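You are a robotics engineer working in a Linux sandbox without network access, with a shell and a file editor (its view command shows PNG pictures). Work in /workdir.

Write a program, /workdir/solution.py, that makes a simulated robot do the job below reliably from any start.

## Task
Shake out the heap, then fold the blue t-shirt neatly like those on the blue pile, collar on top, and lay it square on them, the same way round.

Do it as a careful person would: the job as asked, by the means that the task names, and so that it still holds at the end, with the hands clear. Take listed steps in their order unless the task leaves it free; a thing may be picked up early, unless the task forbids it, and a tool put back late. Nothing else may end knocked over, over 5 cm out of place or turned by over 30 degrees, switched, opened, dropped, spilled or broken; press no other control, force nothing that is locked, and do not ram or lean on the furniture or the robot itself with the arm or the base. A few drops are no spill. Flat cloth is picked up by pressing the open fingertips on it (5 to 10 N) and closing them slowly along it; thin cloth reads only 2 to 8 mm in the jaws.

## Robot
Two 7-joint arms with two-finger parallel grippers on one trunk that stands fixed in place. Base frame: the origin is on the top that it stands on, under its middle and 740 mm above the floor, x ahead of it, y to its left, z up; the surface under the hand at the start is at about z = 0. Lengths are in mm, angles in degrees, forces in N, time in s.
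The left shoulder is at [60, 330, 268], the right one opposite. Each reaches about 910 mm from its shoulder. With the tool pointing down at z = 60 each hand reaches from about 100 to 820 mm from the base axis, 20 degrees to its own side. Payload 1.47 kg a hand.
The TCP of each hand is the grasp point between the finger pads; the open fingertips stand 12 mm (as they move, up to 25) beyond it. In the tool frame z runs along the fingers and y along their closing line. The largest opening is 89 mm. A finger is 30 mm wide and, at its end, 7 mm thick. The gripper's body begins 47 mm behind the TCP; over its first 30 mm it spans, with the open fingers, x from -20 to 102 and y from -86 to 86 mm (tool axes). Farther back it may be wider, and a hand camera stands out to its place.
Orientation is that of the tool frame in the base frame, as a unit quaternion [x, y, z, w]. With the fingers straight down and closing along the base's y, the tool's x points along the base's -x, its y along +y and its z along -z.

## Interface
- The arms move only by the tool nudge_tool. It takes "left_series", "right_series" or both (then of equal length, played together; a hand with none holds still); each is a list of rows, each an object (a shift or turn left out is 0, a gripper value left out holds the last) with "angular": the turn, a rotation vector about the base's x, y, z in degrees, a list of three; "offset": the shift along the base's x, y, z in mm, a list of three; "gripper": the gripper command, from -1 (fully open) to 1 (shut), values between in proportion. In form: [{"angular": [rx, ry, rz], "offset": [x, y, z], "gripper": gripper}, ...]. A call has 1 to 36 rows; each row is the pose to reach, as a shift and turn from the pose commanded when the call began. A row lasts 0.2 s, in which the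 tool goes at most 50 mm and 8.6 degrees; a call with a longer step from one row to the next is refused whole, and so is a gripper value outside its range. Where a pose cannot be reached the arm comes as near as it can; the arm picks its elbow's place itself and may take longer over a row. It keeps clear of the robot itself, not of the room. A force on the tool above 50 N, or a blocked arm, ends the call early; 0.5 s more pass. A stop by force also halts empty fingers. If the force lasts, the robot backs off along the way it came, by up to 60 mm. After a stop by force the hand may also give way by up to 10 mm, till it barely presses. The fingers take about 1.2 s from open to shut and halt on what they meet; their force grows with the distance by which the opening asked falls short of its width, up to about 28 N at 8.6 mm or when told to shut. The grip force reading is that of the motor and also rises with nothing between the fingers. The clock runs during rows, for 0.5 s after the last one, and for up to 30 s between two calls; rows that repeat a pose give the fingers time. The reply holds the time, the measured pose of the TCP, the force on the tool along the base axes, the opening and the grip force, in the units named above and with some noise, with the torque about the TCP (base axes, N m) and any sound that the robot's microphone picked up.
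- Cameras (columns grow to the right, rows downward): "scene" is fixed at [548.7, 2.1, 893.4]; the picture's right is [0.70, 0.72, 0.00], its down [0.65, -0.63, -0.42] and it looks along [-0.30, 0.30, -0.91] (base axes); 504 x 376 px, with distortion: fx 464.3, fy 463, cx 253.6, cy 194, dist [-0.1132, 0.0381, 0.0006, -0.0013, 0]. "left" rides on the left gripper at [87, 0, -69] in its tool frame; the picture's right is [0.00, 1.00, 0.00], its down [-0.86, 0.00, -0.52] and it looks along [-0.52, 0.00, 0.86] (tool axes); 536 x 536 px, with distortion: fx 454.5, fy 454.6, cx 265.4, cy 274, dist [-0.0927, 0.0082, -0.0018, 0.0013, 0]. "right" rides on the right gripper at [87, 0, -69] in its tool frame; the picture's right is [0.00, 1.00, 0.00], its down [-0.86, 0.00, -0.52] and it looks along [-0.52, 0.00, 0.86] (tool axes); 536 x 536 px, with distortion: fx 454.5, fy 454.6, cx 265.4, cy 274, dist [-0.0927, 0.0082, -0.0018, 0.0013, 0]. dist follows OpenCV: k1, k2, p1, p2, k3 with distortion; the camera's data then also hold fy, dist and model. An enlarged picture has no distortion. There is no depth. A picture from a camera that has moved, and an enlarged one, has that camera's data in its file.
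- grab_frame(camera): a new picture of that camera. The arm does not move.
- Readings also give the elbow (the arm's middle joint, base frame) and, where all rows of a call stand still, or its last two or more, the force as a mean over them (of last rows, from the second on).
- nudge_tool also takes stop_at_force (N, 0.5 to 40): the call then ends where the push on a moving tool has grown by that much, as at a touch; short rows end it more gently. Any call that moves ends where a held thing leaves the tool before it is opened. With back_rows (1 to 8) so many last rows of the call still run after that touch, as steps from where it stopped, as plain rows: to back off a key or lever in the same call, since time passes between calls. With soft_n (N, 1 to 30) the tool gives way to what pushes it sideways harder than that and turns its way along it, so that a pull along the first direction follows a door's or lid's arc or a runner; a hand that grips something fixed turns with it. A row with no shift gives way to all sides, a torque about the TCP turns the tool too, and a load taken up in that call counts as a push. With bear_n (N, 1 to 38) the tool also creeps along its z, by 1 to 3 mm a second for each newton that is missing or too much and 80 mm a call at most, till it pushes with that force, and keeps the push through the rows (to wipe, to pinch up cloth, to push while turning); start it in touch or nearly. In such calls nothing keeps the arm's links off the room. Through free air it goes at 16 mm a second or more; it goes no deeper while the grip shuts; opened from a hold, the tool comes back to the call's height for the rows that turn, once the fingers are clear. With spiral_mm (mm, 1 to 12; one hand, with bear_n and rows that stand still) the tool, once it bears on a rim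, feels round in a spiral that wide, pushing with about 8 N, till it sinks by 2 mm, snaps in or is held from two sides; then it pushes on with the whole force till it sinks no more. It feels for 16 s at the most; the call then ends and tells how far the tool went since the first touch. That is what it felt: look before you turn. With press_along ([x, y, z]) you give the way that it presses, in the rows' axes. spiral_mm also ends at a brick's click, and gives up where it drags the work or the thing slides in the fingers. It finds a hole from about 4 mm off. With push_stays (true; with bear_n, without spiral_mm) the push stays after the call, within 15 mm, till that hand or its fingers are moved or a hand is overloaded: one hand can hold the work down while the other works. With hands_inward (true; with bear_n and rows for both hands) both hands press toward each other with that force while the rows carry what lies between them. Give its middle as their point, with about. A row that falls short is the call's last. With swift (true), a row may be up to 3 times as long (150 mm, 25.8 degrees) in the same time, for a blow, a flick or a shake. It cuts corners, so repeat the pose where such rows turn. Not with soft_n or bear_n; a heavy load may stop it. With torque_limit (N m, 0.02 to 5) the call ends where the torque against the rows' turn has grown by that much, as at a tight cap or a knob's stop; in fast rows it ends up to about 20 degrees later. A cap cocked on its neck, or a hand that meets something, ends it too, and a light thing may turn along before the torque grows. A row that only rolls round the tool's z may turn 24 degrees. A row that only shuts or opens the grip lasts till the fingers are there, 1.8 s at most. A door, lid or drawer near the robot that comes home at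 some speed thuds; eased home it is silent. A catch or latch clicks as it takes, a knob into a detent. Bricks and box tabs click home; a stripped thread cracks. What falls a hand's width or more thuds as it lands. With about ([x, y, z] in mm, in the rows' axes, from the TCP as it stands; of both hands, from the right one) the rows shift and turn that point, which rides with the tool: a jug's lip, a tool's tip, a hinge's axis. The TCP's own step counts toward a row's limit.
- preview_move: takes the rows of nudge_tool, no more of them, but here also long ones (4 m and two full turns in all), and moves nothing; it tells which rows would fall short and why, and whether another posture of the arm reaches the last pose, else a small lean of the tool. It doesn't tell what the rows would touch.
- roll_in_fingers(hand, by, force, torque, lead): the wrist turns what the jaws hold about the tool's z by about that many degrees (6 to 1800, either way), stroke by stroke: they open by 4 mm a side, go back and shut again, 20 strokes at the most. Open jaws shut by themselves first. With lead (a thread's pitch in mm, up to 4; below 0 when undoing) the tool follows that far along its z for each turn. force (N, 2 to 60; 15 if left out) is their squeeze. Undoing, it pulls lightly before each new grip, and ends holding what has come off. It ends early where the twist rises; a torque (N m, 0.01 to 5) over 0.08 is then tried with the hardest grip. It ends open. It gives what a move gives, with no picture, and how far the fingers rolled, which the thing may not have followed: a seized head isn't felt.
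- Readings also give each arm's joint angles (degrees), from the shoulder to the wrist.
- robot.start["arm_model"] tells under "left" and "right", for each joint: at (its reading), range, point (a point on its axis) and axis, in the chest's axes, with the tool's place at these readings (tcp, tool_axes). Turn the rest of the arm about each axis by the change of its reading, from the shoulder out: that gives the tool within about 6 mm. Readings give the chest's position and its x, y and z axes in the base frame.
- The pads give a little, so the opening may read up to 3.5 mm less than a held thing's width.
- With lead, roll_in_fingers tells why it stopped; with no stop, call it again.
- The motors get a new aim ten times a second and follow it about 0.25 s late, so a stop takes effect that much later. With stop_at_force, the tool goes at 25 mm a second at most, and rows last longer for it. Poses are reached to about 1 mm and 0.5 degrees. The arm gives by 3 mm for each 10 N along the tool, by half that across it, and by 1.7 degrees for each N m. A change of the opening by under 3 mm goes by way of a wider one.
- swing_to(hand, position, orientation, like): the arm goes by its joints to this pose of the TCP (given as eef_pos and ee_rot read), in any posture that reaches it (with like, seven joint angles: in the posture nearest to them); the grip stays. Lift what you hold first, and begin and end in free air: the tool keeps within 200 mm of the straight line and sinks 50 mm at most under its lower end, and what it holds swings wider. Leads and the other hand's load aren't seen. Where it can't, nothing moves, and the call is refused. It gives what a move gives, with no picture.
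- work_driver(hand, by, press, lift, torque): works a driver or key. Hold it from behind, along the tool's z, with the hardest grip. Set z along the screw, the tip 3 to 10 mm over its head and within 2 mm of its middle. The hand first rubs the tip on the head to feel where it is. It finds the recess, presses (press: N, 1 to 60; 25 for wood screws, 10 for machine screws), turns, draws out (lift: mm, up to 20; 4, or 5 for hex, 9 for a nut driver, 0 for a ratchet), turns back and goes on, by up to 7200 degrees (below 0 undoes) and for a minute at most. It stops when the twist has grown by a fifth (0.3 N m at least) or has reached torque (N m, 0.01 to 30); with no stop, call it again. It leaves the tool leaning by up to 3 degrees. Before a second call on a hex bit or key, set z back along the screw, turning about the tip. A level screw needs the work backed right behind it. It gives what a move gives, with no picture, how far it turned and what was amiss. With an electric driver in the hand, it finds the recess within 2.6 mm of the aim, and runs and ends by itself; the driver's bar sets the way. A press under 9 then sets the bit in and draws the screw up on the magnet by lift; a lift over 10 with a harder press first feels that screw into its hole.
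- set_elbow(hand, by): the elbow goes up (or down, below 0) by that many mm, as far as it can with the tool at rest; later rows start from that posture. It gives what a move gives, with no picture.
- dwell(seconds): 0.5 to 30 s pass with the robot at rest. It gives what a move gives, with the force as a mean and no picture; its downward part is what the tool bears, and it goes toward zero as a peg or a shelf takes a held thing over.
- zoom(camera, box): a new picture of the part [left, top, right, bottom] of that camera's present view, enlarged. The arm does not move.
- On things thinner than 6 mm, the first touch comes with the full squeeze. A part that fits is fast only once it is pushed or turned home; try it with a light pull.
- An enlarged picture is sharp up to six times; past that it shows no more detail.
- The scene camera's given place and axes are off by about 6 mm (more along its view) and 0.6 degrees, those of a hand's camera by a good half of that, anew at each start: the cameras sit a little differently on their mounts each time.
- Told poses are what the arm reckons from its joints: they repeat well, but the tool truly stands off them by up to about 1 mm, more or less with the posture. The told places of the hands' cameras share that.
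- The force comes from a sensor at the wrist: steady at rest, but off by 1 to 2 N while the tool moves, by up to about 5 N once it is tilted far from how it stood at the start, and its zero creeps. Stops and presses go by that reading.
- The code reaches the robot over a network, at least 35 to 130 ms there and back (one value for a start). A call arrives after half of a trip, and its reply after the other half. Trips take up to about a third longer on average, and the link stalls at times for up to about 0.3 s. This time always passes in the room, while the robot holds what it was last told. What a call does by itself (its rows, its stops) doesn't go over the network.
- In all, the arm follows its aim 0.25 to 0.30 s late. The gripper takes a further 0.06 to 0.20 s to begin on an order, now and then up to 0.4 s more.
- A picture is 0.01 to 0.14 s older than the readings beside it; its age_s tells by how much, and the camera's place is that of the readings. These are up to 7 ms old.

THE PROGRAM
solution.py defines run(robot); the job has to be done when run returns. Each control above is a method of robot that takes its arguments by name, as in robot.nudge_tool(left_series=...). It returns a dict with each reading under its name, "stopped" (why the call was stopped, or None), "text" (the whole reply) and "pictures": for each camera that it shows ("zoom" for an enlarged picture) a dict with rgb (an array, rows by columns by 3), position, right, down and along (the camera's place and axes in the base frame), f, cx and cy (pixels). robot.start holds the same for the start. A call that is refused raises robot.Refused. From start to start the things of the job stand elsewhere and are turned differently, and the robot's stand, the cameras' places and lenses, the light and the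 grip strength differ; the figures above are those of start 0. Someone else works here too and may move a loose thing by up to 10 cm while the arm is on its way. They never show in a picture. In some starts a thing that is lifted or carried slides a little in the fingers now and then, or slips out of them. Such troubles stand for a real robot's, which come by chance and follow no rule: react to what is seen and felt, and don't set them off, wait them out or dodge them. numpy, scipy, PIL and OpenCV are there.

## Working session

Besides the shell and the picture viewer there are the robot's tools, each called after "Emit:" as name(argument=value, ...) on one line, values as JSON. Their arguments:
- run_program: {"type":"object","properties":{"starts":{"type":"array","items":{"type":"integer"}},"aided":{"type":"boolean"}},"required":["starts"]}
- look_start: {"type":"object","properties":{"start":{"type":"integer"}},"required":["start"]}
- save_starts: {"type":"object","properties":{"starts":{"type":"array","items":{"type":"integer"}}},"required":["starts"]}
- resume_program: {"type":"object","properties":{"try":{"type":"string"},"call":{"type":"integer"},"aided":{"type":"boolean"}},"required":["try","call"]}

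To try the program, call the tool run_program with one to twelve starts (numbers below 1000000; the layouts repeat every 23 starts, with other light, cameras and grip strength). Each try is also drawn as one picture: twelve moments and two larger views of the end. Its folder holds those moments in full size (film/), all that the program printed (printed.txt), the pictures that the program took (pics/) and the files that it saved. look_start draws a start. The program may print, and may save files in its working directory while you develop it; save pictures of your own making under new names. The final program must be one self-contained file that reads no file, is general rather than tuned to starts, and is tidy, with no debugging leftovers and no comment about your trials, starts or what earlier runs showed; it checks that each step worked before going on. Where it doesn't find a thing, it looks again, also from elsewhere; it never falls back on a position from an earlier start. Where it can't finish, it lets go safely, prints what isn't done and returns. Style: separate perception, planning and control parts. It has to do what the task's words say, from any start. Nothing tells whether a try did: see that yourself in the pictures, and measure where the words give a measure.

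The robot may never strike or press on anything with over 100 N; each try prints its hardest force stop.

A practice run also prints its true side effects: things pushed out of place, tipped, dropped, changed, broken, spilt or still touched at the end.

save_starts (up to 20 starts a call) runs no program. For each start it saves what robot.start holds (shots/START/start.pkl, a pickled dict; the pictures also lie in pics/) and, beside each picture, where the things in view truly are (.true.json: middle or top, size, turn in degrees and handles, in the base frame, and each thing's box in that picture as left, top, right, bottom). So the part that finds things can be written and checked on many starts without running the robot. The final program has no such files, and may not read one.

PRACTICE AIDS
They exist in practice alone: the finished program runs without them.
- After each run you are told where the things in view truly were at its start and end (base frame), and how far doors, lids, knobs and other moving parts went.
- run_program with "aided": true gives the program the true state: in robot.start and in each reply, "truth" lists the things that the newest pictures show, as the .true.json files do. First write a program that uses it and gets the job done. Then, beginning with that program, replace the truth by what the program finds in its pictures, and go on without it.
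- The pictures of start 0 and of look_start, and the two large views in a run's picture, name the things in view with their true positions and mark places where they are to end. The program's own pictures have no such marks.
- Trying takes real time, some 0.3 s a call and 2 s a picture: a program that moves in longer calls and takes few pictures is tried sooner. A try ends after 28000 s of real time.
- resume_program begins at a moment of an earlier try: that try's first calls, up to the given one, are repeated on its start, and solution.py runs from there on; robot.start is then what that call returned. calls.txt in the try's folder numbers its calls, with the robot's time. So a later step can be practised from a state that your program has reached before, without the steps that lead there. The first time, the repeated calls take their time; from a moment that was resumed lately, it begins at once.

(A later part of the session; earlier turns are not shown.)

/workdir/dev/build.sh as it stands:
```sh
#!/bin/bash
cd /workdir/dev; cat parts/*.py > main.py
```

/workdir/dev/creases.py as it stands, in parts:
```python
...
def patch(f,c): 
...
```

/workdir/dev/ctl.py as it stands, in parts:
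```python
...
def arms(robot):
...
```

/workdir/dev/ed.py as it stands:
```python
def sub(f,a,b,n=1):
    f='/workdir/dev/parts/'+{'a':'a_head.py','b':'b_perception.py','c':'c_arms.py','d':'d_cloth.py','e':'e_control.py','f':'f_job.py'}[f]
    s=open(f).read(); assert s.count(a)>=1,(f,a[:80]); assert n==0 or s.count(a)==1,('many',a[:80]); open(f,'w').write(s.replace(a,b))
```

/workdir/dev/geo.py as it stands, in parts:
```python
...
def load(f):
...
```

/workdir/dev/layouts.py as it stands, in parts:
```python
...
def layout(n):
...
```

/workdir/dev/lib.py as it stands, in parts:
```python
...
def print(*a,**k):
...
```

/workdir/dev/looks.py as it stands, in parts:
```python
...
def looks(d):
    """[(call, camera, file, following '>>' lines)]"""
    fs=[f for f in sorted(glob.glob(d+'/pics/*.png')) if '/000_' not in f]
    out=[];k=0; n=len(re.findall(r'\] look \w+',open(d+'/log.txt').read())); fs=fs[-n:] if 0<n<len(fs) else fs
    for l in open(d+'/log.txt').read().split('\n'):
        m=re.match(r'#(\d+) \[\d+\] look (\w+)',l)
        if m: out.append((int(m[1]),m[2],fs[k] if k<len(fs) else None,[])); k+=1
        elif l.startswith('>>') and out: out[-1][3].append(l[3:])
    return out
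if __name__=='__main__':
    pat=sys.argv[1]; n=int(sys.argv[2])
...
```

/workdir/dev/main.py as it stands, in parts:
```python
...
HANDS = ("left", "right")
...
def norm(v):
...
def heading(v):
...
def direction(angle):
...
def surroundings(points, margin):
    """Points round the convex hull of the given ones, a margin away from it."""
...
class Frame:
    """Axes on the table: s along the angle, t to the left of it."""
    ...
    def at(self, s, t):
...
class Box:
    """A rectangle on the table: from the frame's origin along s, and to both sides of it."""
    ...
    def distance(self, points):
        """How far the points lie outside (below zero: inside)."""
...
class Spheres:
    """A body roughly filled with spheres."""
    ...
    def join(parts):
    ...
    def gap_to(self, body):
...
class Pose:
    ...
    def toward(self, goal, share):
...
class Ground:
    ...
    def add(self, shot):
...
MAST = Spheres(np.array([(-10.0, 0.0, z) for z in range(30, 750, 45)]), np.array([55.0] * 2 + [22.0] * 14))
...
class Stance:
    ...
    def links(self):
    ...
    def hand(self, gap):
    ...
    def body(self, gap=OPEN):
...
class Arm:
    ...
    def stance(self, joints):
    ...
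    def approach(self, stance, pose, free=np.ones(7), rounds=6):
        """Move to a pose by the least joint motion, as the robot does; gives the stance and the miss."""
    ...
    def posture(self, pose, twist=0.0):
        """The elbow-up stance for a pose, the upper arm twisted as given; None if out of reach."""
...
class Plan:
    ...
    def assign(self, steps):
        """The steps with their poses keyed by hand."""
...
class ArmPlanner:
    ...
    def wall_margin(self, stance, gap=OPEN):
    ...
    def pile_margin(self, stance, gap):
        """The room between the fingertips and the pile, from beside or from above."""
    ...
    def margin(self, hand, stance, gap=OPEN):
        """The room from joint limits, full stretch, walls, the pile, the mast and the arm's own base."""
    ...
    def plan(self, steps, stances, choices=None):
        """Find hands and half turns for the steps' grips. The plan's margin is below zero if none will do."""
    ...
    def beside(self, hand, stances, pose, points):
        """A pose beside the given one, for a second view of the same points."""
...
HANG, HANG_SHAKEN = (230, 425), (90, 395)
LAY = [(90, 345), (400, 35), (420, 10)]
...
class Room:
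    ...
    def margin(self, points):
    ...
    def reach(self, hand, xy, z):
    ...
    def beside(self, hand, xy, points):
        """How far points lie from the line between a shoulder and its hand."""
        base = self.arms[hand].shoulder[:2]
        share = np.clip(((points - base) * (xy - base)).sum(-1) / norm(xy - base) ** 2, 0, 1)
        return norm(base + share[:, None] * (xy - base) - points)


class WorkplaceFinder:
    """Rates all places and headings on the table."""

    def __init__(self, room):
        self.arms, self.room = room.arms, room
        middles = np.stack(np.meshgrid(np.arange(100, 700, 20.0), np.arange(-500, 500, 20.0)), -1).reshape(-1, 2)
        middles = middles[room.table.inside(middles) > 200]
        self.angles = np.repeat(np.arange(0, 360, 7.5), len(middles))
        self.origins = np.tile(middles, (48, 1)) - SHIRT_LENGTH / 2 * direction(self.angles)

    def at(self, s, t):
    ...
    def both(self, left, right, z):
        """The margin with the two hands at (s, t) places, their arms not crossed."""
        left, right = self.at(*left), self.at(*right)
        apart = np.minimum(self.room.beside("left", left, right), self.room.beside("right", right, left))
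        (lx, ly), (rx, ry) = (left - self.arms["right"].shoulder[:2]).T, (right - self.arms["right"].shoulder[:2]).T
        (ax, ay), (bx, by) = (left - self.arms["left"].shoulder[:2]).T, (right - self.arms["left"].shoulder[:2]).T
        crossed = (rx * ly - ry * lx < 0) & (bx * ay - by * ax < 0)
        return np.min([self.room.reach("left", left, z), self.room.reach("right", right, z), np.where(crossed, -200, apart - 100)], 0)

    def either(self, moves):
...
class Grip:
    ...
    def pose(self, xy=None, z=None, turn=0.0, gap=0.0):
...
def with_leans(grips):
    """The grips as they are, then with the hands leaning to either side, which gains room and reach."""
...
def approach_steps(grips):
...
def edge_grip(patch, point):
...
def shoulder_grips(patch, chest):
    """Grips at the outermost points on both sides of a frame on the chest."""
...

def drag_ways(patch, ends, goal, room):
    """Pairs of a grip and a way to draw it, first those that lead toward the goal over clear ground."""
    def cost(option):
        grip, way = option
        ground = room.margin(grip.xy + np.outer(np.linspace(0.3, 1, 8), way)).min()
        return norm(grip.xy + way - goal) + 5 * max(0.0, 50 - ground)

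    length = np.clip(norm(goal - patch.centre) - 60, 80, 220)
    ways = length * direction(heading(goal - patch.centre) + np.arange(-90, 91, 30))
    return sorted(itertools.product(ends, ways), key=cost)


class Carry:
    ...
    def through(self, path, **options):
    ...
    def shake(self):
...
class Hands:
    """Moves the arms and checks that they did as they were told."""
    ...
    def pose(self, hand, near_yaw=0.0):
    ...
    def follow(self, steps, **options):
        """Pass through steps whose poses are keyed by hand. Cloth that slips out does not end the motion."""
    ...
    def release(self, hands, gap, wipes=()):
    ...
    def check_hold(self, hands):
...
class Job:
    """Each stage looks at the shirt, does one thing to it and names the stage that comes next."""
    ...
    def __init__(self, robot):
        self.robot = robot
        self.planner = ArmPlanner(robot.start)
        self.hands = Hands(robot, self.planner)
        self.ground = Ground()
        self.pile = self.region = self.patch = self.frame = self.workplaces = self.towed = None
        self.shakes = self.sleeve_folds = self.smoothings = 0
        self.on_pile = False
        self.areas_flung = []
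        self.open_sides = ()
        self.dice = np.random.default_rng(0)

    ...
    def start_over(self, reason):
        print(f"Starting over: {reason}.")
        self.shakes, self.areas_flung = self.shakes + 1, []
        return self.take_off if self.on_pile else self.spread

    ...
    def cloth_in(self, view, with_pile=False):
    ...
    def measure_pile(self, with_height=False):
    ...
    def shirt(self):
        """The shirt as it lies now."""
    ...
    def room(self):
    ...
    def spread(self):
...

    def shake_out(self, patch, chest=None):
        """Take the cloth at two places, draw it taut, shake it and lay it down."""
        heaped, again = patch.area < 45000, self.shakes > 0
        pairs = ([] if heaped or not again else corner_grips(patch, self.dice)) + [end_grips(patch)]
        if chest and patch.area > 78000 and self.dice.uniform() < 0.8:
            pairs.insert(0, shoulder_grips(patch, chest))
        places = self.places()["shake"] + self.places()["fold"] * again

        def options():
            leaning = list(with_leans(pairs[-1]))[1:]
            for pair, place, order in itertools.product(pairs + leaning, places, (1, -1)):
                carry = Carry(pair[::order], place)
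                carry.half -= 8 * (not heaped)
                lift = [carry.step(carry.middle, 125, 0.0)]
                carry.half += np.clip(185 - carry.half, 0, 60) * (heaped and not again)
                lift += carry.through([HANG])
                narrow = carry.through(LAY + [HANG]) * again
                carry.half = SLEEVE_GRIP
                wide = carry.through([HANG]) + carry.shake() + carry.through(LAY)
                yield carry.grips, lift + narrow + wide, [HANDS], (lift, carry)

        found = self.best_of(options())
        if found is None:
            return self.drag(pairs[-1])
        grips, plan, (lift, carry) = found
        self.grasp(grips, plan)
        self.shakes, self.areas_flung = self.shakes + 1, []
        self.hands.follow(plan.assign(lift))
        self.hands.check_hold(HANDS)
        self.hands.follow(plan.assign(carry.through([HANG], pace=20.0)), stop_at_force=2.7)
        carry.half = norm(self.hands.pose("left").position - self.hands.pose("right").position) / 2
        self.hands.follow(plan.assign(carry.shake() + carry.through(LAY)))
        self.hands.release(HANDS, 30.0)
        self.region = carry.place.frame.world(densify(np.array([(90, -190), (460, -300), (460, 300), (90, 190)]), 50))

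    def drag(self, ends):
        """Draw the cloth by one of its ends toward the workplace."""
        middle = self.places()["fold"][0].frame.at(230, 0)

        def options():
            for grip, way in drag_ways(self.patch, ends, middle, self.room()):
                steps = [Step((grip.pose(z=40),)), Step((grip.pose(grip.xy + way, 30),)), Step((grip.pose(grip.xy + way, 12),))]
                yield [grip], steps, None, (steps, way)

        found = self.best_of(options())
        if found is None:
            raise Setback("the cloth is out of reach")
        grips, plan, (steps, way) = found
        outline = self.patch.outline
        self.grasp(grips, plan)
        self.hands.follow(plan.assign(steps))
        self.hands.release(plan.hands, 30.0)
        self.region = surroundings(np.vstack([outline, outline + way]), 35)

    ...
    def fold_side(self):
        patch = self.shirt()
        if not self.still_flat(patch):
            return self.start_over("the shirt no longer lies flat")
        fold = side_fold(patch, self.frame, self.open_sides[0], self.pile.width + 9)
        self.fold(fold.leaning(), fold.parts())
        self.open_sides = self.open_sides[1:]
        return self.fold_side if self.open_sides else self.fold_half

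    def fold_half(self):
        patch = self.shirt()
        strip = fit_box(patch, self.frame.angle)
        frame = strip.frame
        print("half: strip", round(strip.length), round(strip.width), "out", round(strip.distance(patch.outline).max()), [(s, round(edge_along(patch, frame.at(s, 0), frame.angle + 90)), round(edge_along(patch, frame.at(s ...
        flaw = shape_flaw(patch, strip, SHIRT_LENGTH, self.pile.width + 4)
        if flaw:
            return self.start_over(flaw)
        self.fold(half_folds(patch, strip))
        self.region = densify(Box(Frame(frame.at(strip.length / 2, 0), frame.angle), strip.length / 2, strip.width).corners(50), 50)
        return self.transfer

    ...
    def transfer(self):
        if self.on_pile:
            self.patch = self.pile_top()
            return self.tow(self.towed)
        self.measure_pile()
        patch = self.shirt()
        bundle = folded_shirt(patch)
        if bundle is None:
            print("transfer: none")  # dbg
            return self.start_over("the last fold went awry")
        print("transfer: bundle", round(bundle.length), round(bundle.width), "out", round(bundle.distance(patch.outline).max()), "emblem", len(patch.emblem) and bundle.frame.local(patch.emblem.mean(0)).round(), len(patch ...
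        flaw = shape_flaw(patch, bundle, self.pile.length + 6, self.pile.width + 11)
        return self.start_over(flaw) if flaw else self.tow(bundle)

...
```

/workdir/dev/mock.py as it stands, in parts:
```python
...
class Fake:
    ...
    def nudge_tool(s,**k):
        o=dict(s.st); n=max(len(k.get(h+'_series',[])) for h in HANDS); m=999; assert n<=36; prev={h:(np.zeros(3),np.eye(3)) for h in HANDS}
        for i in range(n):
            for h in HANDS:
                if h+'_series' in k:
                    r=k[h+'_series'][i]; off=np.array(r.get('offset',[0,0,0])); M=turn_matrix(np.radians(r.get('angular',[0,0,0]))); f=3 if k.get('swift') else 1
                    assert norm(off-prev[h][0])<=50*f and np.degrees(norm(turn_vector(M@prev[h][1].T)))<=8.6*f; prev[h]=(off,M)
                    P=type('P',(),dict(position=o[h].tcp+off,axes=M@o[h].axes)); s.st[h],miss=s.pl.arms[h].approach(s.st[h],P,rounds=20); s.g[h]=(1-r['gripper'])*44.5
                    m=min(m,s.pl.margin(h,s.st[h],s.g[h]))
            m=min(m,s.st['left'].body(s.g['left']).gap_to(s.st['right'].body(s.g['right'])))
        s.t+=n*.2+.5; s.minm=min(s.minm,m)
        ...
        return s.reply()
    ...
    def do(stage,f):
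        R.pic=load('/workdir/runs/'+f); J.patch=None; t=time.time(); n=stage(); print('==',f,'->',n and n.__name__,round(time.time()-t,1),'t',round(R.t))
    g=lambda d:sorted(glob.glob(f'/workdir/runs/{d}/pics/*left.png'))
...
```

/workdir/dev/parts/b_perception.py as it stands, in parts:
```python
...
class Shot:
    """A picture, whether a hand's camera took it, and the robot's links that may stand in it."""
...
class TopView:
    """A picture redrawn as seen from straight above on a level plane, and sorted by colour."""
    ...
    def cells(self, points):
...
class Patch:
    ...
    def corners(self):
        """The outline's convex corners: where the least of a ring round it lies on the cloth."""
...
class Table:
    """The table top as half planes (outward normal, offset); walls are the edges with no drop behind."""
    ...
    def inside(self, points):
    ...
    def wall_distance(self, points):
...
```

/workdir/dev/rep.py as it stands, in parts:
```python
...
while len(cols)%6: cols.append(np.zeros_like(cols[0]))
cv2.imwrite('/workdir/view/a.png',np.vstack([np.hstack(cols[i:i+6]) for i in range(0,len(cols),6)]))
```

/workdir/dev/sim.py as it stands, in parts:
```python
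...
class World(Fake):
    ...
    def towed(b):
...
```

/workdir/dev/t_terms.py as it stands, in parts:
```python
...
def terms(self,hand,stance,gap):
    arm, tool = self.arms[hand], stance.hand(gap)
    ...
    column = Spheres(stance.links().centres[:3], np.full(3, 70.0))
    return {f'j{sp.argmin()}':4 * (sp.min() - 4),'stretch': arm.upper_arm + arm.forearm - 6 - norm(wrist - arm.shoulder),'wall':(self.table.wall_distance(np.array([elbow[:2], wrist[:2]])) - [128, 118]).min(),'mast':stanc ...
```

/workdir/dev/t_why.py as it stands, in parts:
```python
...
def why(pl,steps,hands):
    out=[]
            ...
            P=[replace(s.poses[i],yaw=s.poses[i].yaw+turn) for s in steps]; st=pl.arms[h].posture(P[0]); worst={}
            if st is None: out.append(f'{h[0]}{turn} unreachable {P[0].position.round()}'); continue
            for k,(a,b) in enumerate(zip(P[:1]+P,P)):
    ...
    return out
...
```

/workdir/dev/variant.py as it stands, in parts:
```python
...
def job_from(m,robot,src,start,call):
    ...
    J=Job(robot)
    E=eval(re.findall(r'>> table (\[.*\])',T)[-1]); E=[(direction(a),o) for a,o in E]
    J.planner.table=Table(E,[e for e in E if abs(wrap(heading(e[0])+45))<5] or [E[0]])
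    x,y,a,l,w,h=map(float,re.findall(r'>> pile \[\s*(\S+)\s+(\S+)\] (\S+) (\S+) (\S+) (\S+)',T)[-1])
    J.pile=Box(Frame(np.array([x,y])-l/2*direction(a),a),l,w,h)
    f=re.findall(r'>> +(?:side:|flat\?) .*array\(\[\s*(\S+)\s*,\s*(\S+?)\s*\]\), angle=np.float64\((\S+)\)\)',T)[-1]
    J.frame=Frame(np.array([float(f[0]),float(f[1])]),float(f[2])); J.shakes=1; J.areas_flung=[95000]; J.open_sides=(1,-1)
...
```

```bash
cd /workdir/dev; cat > state.py <<'EOF'
"""rebuild a Job at a logged look"""
from mock import *
from looks import looks
import re,builtins
def state(run,call):
    d='/workdir/runs/'+run; n=int(run.split('start')[1])%23; G=open(d+'/log.txt').read()
    st,pl,pile,heap=layout(n); R=Fake(st,pl); R.log=False; J=Job(R)
    E=eval(re.findall(r'>> table (\[.*\])',G)[-1]); E=[(direction(a),o) for a,o in E]
    W=[e for e in E if e[0]@pl.table.walls[0][0]>.9]; J.planner.table=pl.table=Table(E,W)
    x,y,a,l,w,h=map(float,re.findall(r'>> pile \[\s*(\S+)\s+(\S+)\] (\S+) (\S+) (\S+) (\S+)',G)[0]); J.pile=J.planner.pile=Box(Frame(np.array([x,y])-l/2*direction(a),a),l,w,h)
    J.ground.things=lambda t:np.zeros((0,2)); J.ground.share_unseen=lambda p:0; J.shakes=2
    f=[f for c,cam,f,tx in looks(d) if c==call][0]; p=load(f); v=TopView(Shot(p,True),p['position'][:2],460,4.,2.0); J.patch=J.cloth_in(v)[0]
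    return R,J
def terms(self,hand,stance,gap):
    arm, tool = self.arms[hand], stance.hand(gap)
    elbow, wrist = stance.points[[3, 4]]
    sp = np.minimum(stance.joints - arm.limits[:, 0], arm.limits[:, 1] - stance.joints)
    column = Spheres(stance.links().centres[:3], np.full(3, 70.0))
    return {f'j{sp.argmin()}':4 * (sp.min() - 4),'stretch': arm.upper_arm + arm.forearm - 6 - norm(wrist - arm.shoulder),'wall':self.wall_margin(stance,gap),'mast':stance.body(gap).gap_to(MAST) - 15,'column':tool.gap_to(column) - 25,'pile':min(999,self.pile_margin(stance,gap))}
def why(pl,steps,hands):
    out=[]
    for i,h in enumerate(hands):
        for turn in(0,180):
            P=[replace(s.poses[i],yaw=s.poses[i].yaw+turn) for s in steps]; st=pl.arms[h].posture(P[0]); worst={}
            if st is None: out.append(f'{h[0]}{turn} unreachable {P[0].position.round()}'); continue
            for k,(a,b) in enumerate(zip(P[:1]+P,P)):
                for f in np.linspace(0,1,6)[1:]: st,miss=pl.arms[h].approach(st,a.toward(b,f))
                for n,v in {**terms(pl,h,st,b.gap),'miss':15-5*miss}.items(): worst[n]=min(worst.get(n,(999,0)),(round(v),k,b.position.round().astype(int).tolist()))
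            out.append(f'{h[0]}{turn} '+str({k:v for k,v in worst.items() if v[0]<8}))
    return out
def draw(J,marks=(),tag=''):
    im=np.full((500,500,3),255,np.uint8); P=lambda q:np.round(np.stack([(500-np.asarray(q)[...,1])/2.4,(900-np.asarray(q)[...,0])/2.4],-1)).astype(np.int32)
    yy,xx=np.mgrid[:500,:500]; xy=np.stack([900-yy*2.4,500-xx*2.4],-1); v=J.patch.view; q=v.cells(xy).astype(np.float32)
    im=cv2.remap(v.rgb,q[...,0],q[...,1],cv2.INTER_LINEAR).astype(np.uint8)[:,:,::-1].copy(); im[J.planner.table.inside(xy)<0]=200; im[J.planner.table.wall_distance(xy)<0]=90
    cv2.polylines(im,[P(J.pile.corners())],True,(255,0,0),2)
    for p in [a.shoulder[:2] for a in J.planner.arms.values()]+[np.zeros(2)]: cv2.circle(im,tuple(P(p)),20,(0,0,255),2)
    for q in J.patch.corners(): cv2.circle(im,tuple(P(q)),5,(0,255,255),1)
    for pts,c in marks: cv2.polylines(im,[P(np.array(pts))],False,c,2); cv2.circle(im,tuple(P(pts[0])),4,c,-1)
    cv2.putText(im,tag,(3,16),0,.55,(0,0,255),1,16); return im
if __name__=='__main__':
    T=[]
    for a in sys.argv[1:]:
        run,call=a.split(':'); R,J=state(run,int(call)); main.print=lambda *a:None; marks=[]
        class Done(Exception): pass
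        def grasp(grips,plan): marks.append(([g.xy for g in grips],(0,255,0))); raise Done
        J.grasp=grasp; ob=J.best_of; seen=set()
        def bo(options):
            options=list(options)
            for o in options:
                k=tuple(np.round([g.xy for g in o[0]]).ravel())
                if k in seen or len(seen)>5: continue
                seen.add(k); print(a,k); marks.append(([g.xy for g in o[0]],(255,0,255)))
                for hands in o[2] or [('left',),('right',)]: print('   ','\n    '.join(why(J.planner,approach_steps(o[0])+o[1],hands)))
            return ob(options)
        J.best_of=bo
        try: J.spread()
        except Done: pass
        T.append(draw(J,marks,a))
    while len(T)%3: T.append(T[0]*0)
    cv2.imwrite('/workdir/view/a.png',np.vstack([np.hstack(T[i:i+3]) for i in range(0,len(T),3)]))
EOF
python3 state.py 045_start2495:152 045_start2498:122 045_start2487:92 2>&1 | sed 's/np.float64//g' | cut -c1-220
```

```text
045_start2495:152 ((489.0), (342.0), (651.0), (140.0))
    l0 {}
    l180 {}
    r0 unreachable [651. 140. 169.]
    r180 unreachable [651. 140. 169.]
045_start2495:152 ((651.0), (140.0), (489.0), (342.0))
    l0 {}
    l180 {'j6': (-313, 10, [617, 31, 34])}
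    r0 unreachable [489. 342. 169.]
    r180 unreachable [489. 342. 169.]
045_start2495:152 ((425.0), (-117.0), (252.0), (48.0))
    l0 {}
    l180 {}
    r0 {'j6': (-76, 23, [408, -154, 34])}
    r180 {}
045_start2495:152 ((252.0), (48.0), (425.0), (-117.0))
    l0 {'j6': (2, 0, [252, 48, 169])}
    l180 {'j6': (-46, 13, [443, 434, 419])}
    r0 {}
    r180 {'j6': (-21, 4, [227, 152, 369])}
045_start2495:152 ((477.0), (347.0), (653.0), (127.0))
    l0 {}
    l180 {'j6': (-37, 2, [482, 341, 149])}
    r0 unreachable [653. 127. 169.]
    r180 unreachable [653. 127. 169.]
045_start2495:152 ((653.0), (127.0), (477.0), (347.0))
    l0 {}
    l180 {'j6': (-81, 6, [638, 145, 34])}
    r0 unreachable [477. 347. 169.]
    r180 unreachable [477. 347. 169.]
045_start2498:122 ((712.0), (133.0), (316.0), (162.0))
    l0 {}
    l180 {}
    r0 {}
    r180 {}
045_start2498:122 ((316.0), (162.0), (712.0), (133.0))
    l0 {}
    l180 {'j6': (-231, 15, [574, 349, 449])}
    r0 unreachable [712. 133. 169.]
    r180 unreachable [712. 133. 169.]
045_start2498:122 ((456.0), (-111.0), (653.0), (85.0))
    l0 {'j6': (-854, 9, [463, 434, 419])}
    l180 {'j6': (-134, 9, [463, 434, 419])}
    r0 unreachable [653.  85. 169.]
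    r180 unreachable [653.  85. 169.]
045_start2498:122 ((653.0), (85.0), (456.0), (-111.0))
    l0 {}
    l180 {}
    r0 {}
    r180 {}
045_start2498:122 ((487.0), (296.0), (712.0), (141.0))
    l0 {}
    l180 {'j6': (-38, 2, [494, 291, 149])}
    r0 unreachable [712. 141. 169.]
    r180 unreachable [712. 141. 169.]
045_start2498:122 ((712.0), (141.0), (487.0), (296.0))
    l0 {}
    l180 {'j6': (-109, 6, [655, 142, 34])}
    r0 unreachable [487. 296. 169.]
    r180 unreachable [487. 296. 169.]
045_start2487:92 ((165.0), (-526.0), (359.0), (-431.0))
    l0 unreachable [ 165. -526.  169.]
    l180 unreachable [ 165. -526.  169.]
    r0 {'wall': (-47, 6, [177, -385, 34]), 'column': (-36, 6, [177, -385, 34]), 'j6': (-250, 4, [504, -342, 369])}
    r180 {'j3': (-91, 6, [177, -385, 34]), 'wall': (-47, 6, [177, -385, 34]), 'column': (-20, 6, [177, -385, 34])}
045_start2487:92 ((359.0), (-431.0), (165.0), (-526.0))
    l0 unreachable [ 359. -431.  169.]
    l180 unreachable [ 359. -431.  169.]
    r0 {'j3': (-92, 6, [177, -385, 34]), 'wall': (-51, 6, [177, -385, 34]), 'column': (-20, 6, [177, -385, 34])}
    r180 {'j3': (-92, 6, [177, -385, 34]), 'wall': (-51, 6, [177, -385, 34]), 'column': (-20, 6, [177, -385, 34])}
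045_start2487:92 ((444.0), (-124.0), (359.0), (-431.0))
    l0 {}
    l180 {'j6': (-17, 0, [444, -124, 169]), 'mast': (-16, 23, [132, -44, 34])}
    r0 {'j3': (-53, 6, [184, -436, 34]), 'wall': (-16, 5, [204, -433, 59])}
    r180 {'j3': (-53, 6, [184, -436, 34]), 'wall': (-16, 5, [204, -433, 59])}
045_start2487:92 ((359.0), (-431.0), (444.0), (-124.0))
    l0 unreachable [ 359. -431.  169.]
    l180 unreachable [ 359. -431.  169.]
    r0 {'j3': (-52, 6, [184, -436, 34]), 'wall': (-28, 5, [204, -433, 59]), 'column': (-24, 6, [184, -436, 34]), 'j6': (-94, 4, [511, -393, 369])}
    r180 {'j3': (-52, 6, [184, -436, 34]), 'wall': (-28, 5, [204, -433, 59])}
045_start2487:92 ((165.0), (-526.0), (420.0), (-344.0))
    l0 unreachable [ 165. -526.  169.]
    l180 unreachable [ 165. -526.  169.]
    r0 {'column': (-27, 6, [184, -433, 34]), 'j6': (-227, 4, [511, -390, 369])}
    r180 {'j3': (-56, 6, [184, -433, 34])}
045_start2487:92 ((420.0), (-344.0), (165.0), (-526.0))
    l0 unreachable [ 420. -344.  169.]
    l180 unreachable [ 420. -344.  169.]
    r0 {'j3': (-56, 6, [184, -433, 34])}
    r180 {'j3': (-56, 6, [184, -433, 34])}
```

View /workdir/view/a.png

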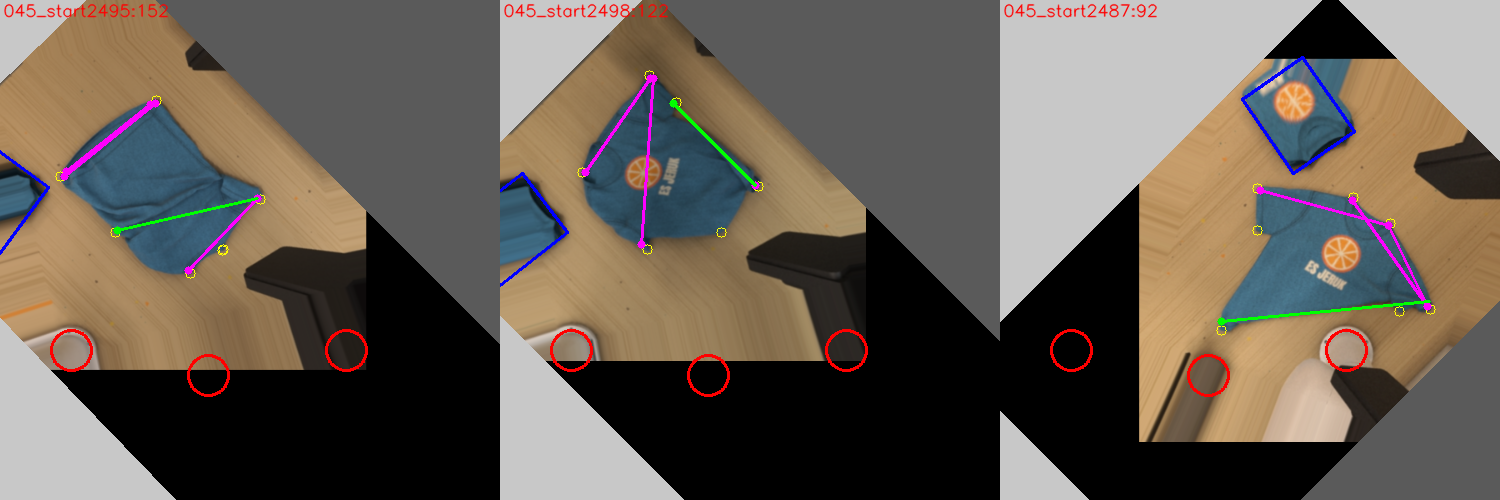

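```bash
cd /workdir/dev; cp -r parts parts_v45; cat > /tmp/x.py <<'EOF'
from ed import sub
sub('d','''        return norm(base + share[:, None] * (xy - base) - points)
''','''        return norm(base + share[:, None] * (xy - base) - points)

    def both(self, left, right, z):
        """The margin with the two hands at places, their arms not crossed."""
        apart = np.minimum(self.beside("left", left, right), self.beside("right", right, left))
        (lx, ly), (rx, ry) = (left - self.arms["right"].shoulder[:2]).T, (right - self.arms["right"].shoulder[:2]).T
        (ax, ay), (bx, by) = (left - self.arms["left"].shoulder[:2]).T, (right - self.arms["left"].shoulder[:2]).T
        crossed = (rx * ly - ry * lx < 0) & (bx * ay - by * ax < 0)
        return np.min([self.reach("left", left, z), self.reach("right", right, z), np.where(crossed, -200, apart - 100)], 0)
''')
sub('d','''        """The margin with the two hands at (s, t) places, their arms not crossed."""
        left, right = self.at(*left), self.at(*right)
        apart = np.minimum(self.room.beside("left", left, right), self.room.beside("right", right, left))
        (lx, ly), (rx, ry) = (left - self.arms["right"].shoulder[:2]).T, (right - self.arms["right"].shoulder[:2]).T
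        (ax, ay), (bx, by) = (left - self.arms["left"].shoulder[:2]).T, (right - self.arms["left"].shoulder[:2]).T
        crossed = (rx * ly - ry * lx < 0) & (bx * ay - by * ax < 0)
        return np.min([self.room.reach("left", left, z), self.room.reach("right", right, z), np.where(crossed, -200, apart - 100)], 0)
''','''        return self.room.both(self.at(*left), self.at(*right), z)
''')
sub('d','''        self.arms, self.room = room.arms, room
''','''        self.room = room
''')
sub('d','''def drag_ways(patch, ends, goal, room):
    """Pairs of a grip and a way to draw it, first those that lead toward the goal over clear ground."""
    def cost(option):
        grip, way = option
        ground = room.margin(grip.xy + np.outer(np.linspace(0.3, 1, 8), way)).min()
        return norm(grip.xy + way - goal) + 5 * max(0.0, 50 - ground)

    length = np.clip(norm(goal - patch.centre) - 60, 80, 220)
    ways = length * direction(heading(goal - patch.centre) + np.arange(-90, 91, 30))
    return sorted(itertools.product(ends, ways), key=cost)
''','''def drawn_along(points, start, way):
    """Where points of cloth come to lie when it is drawn from a place: each trails as if on a string."""
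    rays = points - start - way
    return start + way + rays * np.minimum(1.0, norm(points - start) / np.maximum(norm(rays), 1e-6))[:, None]


def drag_ways(patch, wanted, goal, room):
    """Pairs of a grip and a way to draw it; first those that bring two wanted grips into reach and crumple least."""
    rim, targets = patch.outline[::15], np.array([grip.xy for grip in wanted])

    def cost(option):
        grip, way = option
        moved, pair = drawn_along(rim, grip.xy, way), drawn_along(targets, grip.xy, way)
        crumpled = (norm(rim - grip.xy) - norm(moved - grip.xy - way)).mean()
        ground = room.margin(grip.xy + np.outer(np.linspace(0.3, 1, 8), way)).min()
        return (-min(60.0, room.both(pair, pair[::-1], 120).max()) + 0.3 * norm(pair.mean(0) - goal) + 2 * crumpled
                + 5 * max(0.0, 50 - ground) - 2 * min(0.0, room.margin(moved).min()) + 0.1 * norm(way))

    ways = [length * direction(angle) for length in (80, 140, 210) for angle in range(0, 360, 30)]
    return sorted(itertools.product(wanted + [edge_grip(patch, corner) for corner in patch.corners()], ways), key=cost)[:40]
''')
sub('f','''        self.shakes = self.sleeve_folds = self.smoothings = 0
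''','''        self.shakes = self.drags = self.sleeve_folds = self.smoothings = 0
        self.last_held = np.full((2, 2), 1e4)
''')
sub('f','''        self.shakes, self.areas_flung = self.shakes + 1, []
        return self.take_off''','''        self.shakes, self.areas_flung, self.towed = self.shakes + 1, [], None
        return self.take_off''')
sub('f','''        if chest and patch.area > 78000 and self.dice.uniform() < 0.8:
            pairs.insert(0, shoulder_grips(patch, chest))
        places = self.places()["shake"] + self.places()["fold"] * again

        def options():
            leaning = list(with_leans(pairs[-1]))[1:]
''','''        pairs = [pair for pair in pairs if self.is_new(pair)] or pairs
        if chest and patch.area > 78000 and self.is_new(shoulder_grips(patch, chest)):
            pairs = [shoulder_grips(patch, chest)] + pairs * (self.drags > 1)
        places = self.places()["shake"] + self.places()["fold"] * again

        def options():
            leaning = list(with_leans(pairs[0]))[1:]
''')
sub('f','''            return self.drag(pairs[-1])
        grips, plan, (lift, carry) = found
        self.grasp(grips, plan)
        self.shakes, self.areas_flung = self.shakes + 1, []
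        self.hands.follow(plan.assign(lift))
        self.hands.check_hold(HANDS)
        self.hands.follow(plan.assign(carry.through([HANG], pace=20.0)), stop_at_force=2.7)
        carry.half = norm(self.hands.pose("left").position - self.hands.pose("right").position) / 2
        self.hands.follow(plan.assign(carry.shake() + carry.through(LAY)))
        self.hands.release(HANDS, 30.0)
''','''            return self.drag(pairs[0])
        grips, plan, (lift, carry) = found
        self.grasp(grips, plan)
        self.shakes, self.drags, self.areas_flung = self.shakes + 1, 0, []
        self.hands.follow(plan.assign(lift))
        self.hands.check_hold(HANDS)
        if min(map(self.hands.opening, HANDS)) < Hands.FIRM:
            carry.half -= 25
        self.hands.follow(plan.assign(carry.through([HANG], pace=20.0)), stop_at_force=2.7)
        carry.half = norm(self.hands.pose("left").position - self.hands.pose("right").position) / 2
        self.hands.follow(plan.assign(carry.shake() + carry.through(LAY)))
        self.hands.release(HANDS, 30.0)
        self.last_held = np.array([self.hands.pose(hand).position[:2] for hand in HANDS])
''')
sub('f','''    def shake_out(self, patch, chest=None):''','''    def is_new(self, grips):
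        """Whether the grips differ from those of the last shake."""
        return any(norm(self.last_held - grip.xy).min() > 70 for grip in grips)

    def shake_out(self, patch, chest=None):''')
sub('f','''    def drag(self, ends):
        """Draw the cloth by one of its ends toward the workplace."""''','''    def drag(self, wanted):
        """Draw the cloth with one hand, so that two wanted grips come into reach."""''')
sub('f','''drag_ways(self.patch, ends, middle, self.room())''','''drag_ways(self.patch, wanted, middle, self.room())''')
sub('f','''        self.grasp(grips, plan)
        self.hands.follow(plan.assign(steps))
        self.hands.release(plan.hands, 30.0)
        self.region = surroundings(np.vstack([outline, outline + way]), 35)
''','''        self.grasp(grips, plan)
        self.drags, self.last_held = self.drags + 1, drawn_along(self.last_held, grips[0].xy, way)
        self.hands.follow(plan.assign(steps))
        self.hands.release(plan.hands, 30.0)
        self.region = surroundings(np.vstack([outline, drawn_along(outline, grips[0].xy, way)]), 35)
''')
sub('f','''        if found is None:
            return self.shake_out(patch)
        grips, plan, (place, lift, throw) = found
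        self.grasp(grips, plan)
''','''        if found is None:
            return self.drag(corners) if self.drags < 2 else self.shake_out(patch)
        grips, plan, (place, lift, throw) = found
        self.grasp(grips, plan)
        self.drags, self.last_held = 0, np.full((2, 2), 1e4)
''')
sub('f','self.pile.width + 9)','self.pile.width + 4)')
sub('f','''        self.measure_pile()
        patch = self.shirt()
        bundle''','''        if self.towed is None or self.pile.distance(self.towed.corners()).min() > 80:
            self.measure_pile()
        patch = self.shirt()
        bundle''')
EOF
PYTHONPATH=. python3 /tmp/x.py && ./build.sh
cat > /tmp/y.py <<'EOF'
import re
s=open('state.py').read()
s=s.replace("def grasp(grips,plan): marks.append(([g.xy for g in grips],(0,255,0))); raise Done","""def grasp(grips,plan):
            marks.append(([g.xy for g in grips],(0,255,0)))
            if len(grips)==1: way=last[0][2][1]; marks.append(([grips[0].xy,grips[0].xy+way],(0,255,0))); marks.append((drawn_along(J.patch.outline[::8],grips[0].xy,way),(255,255,255)))
            raise Done
        last=[0]""")
s=s.replace("            return ob(options)","            last[0]=ob(options); return last[0]").replace("if k in seen or len(seen)>5: continue","if k in seen or len(seen)>3 or len(o[0])<2: continue").replace("for hands in o[2] or [('left',),('right',)]: print","for hands in o[2]*0: print").replace("J.shakes=2","J.shakes=2*(call>50)")
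open('state.py','w').write(s)
EOF
python3 /tmp/y.py; time python3 state.py 045_start2495:152 045_start2498:122 045_start2487:92 045_start2487:31 045_start2487:44 045_start2487:60 045_start2487:76 045_start2498:36 045_start2498:152 2>&1 | sed 's/np.float64//g' | cut -c1-220
```

```text
045_start2495:152 ((489.0), (342.0), (651.0), (140.0))
045_start2495:152 ((651.0), (140.0), (489.0), (342.0))
045_start2498:122 ((712.0), (133.0), (316.0), (162.0))
045_start2498:122 ((316.0), (162.0), (712.0), (133.0))
045_start2487:92 ((165.0), (-526.0), (444.0), (-124.0))
045_start2487:92 ((444.0), (-124.0), (165.0), (-526.0))
045_start2487:31 ((255.0), (-379.0), (485.0), (-377.0))
045_start2487:31 ((485.0), (-377.0), (255.0), (-379.0))
045_start2487:44 ((383.0), (-151.0), (338.0), (-418.0))
045_start2487:44 ((338.0), (-418.0), (383.0), (-151.0))
045_start2487:60 ((443.0), (-191.0), (518.0), (-444.0))
045_start2487:60 ((518.0), (-444.0), (443.0), (-191.0))
045_start2487:60 ((178.0), (-151.0), (416.0), (-29.0))
045_start2487:60 ((416.0), (-29.0), (178.0), (-151.0))
045_start2487:76 ((279.0), (-362.0), (531.0), (-483.0))
045_start2487:76 ((531.0), (-483.0), (279.0), (-362.0))
045_start2487:76 ((197.0), (-153.0), (405.0), (-25.0))
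045_start2487:76 ((405.0), (-25.0), (197.0), (-153.0))
045_start2498:36 ((482.0), (394.0), (736.0), (234.0))
045_start2498:36 ((736.0), (234.0), (482.0), (394.0))
045_start2498:152 ((649.0), (53.0), (215.0), (148.0))
045_start2498:152 ((215.0), (148.0), (649.0), (53.0))
real	1m57.208s
user	1m55.336s
sys	0m1.916s
```

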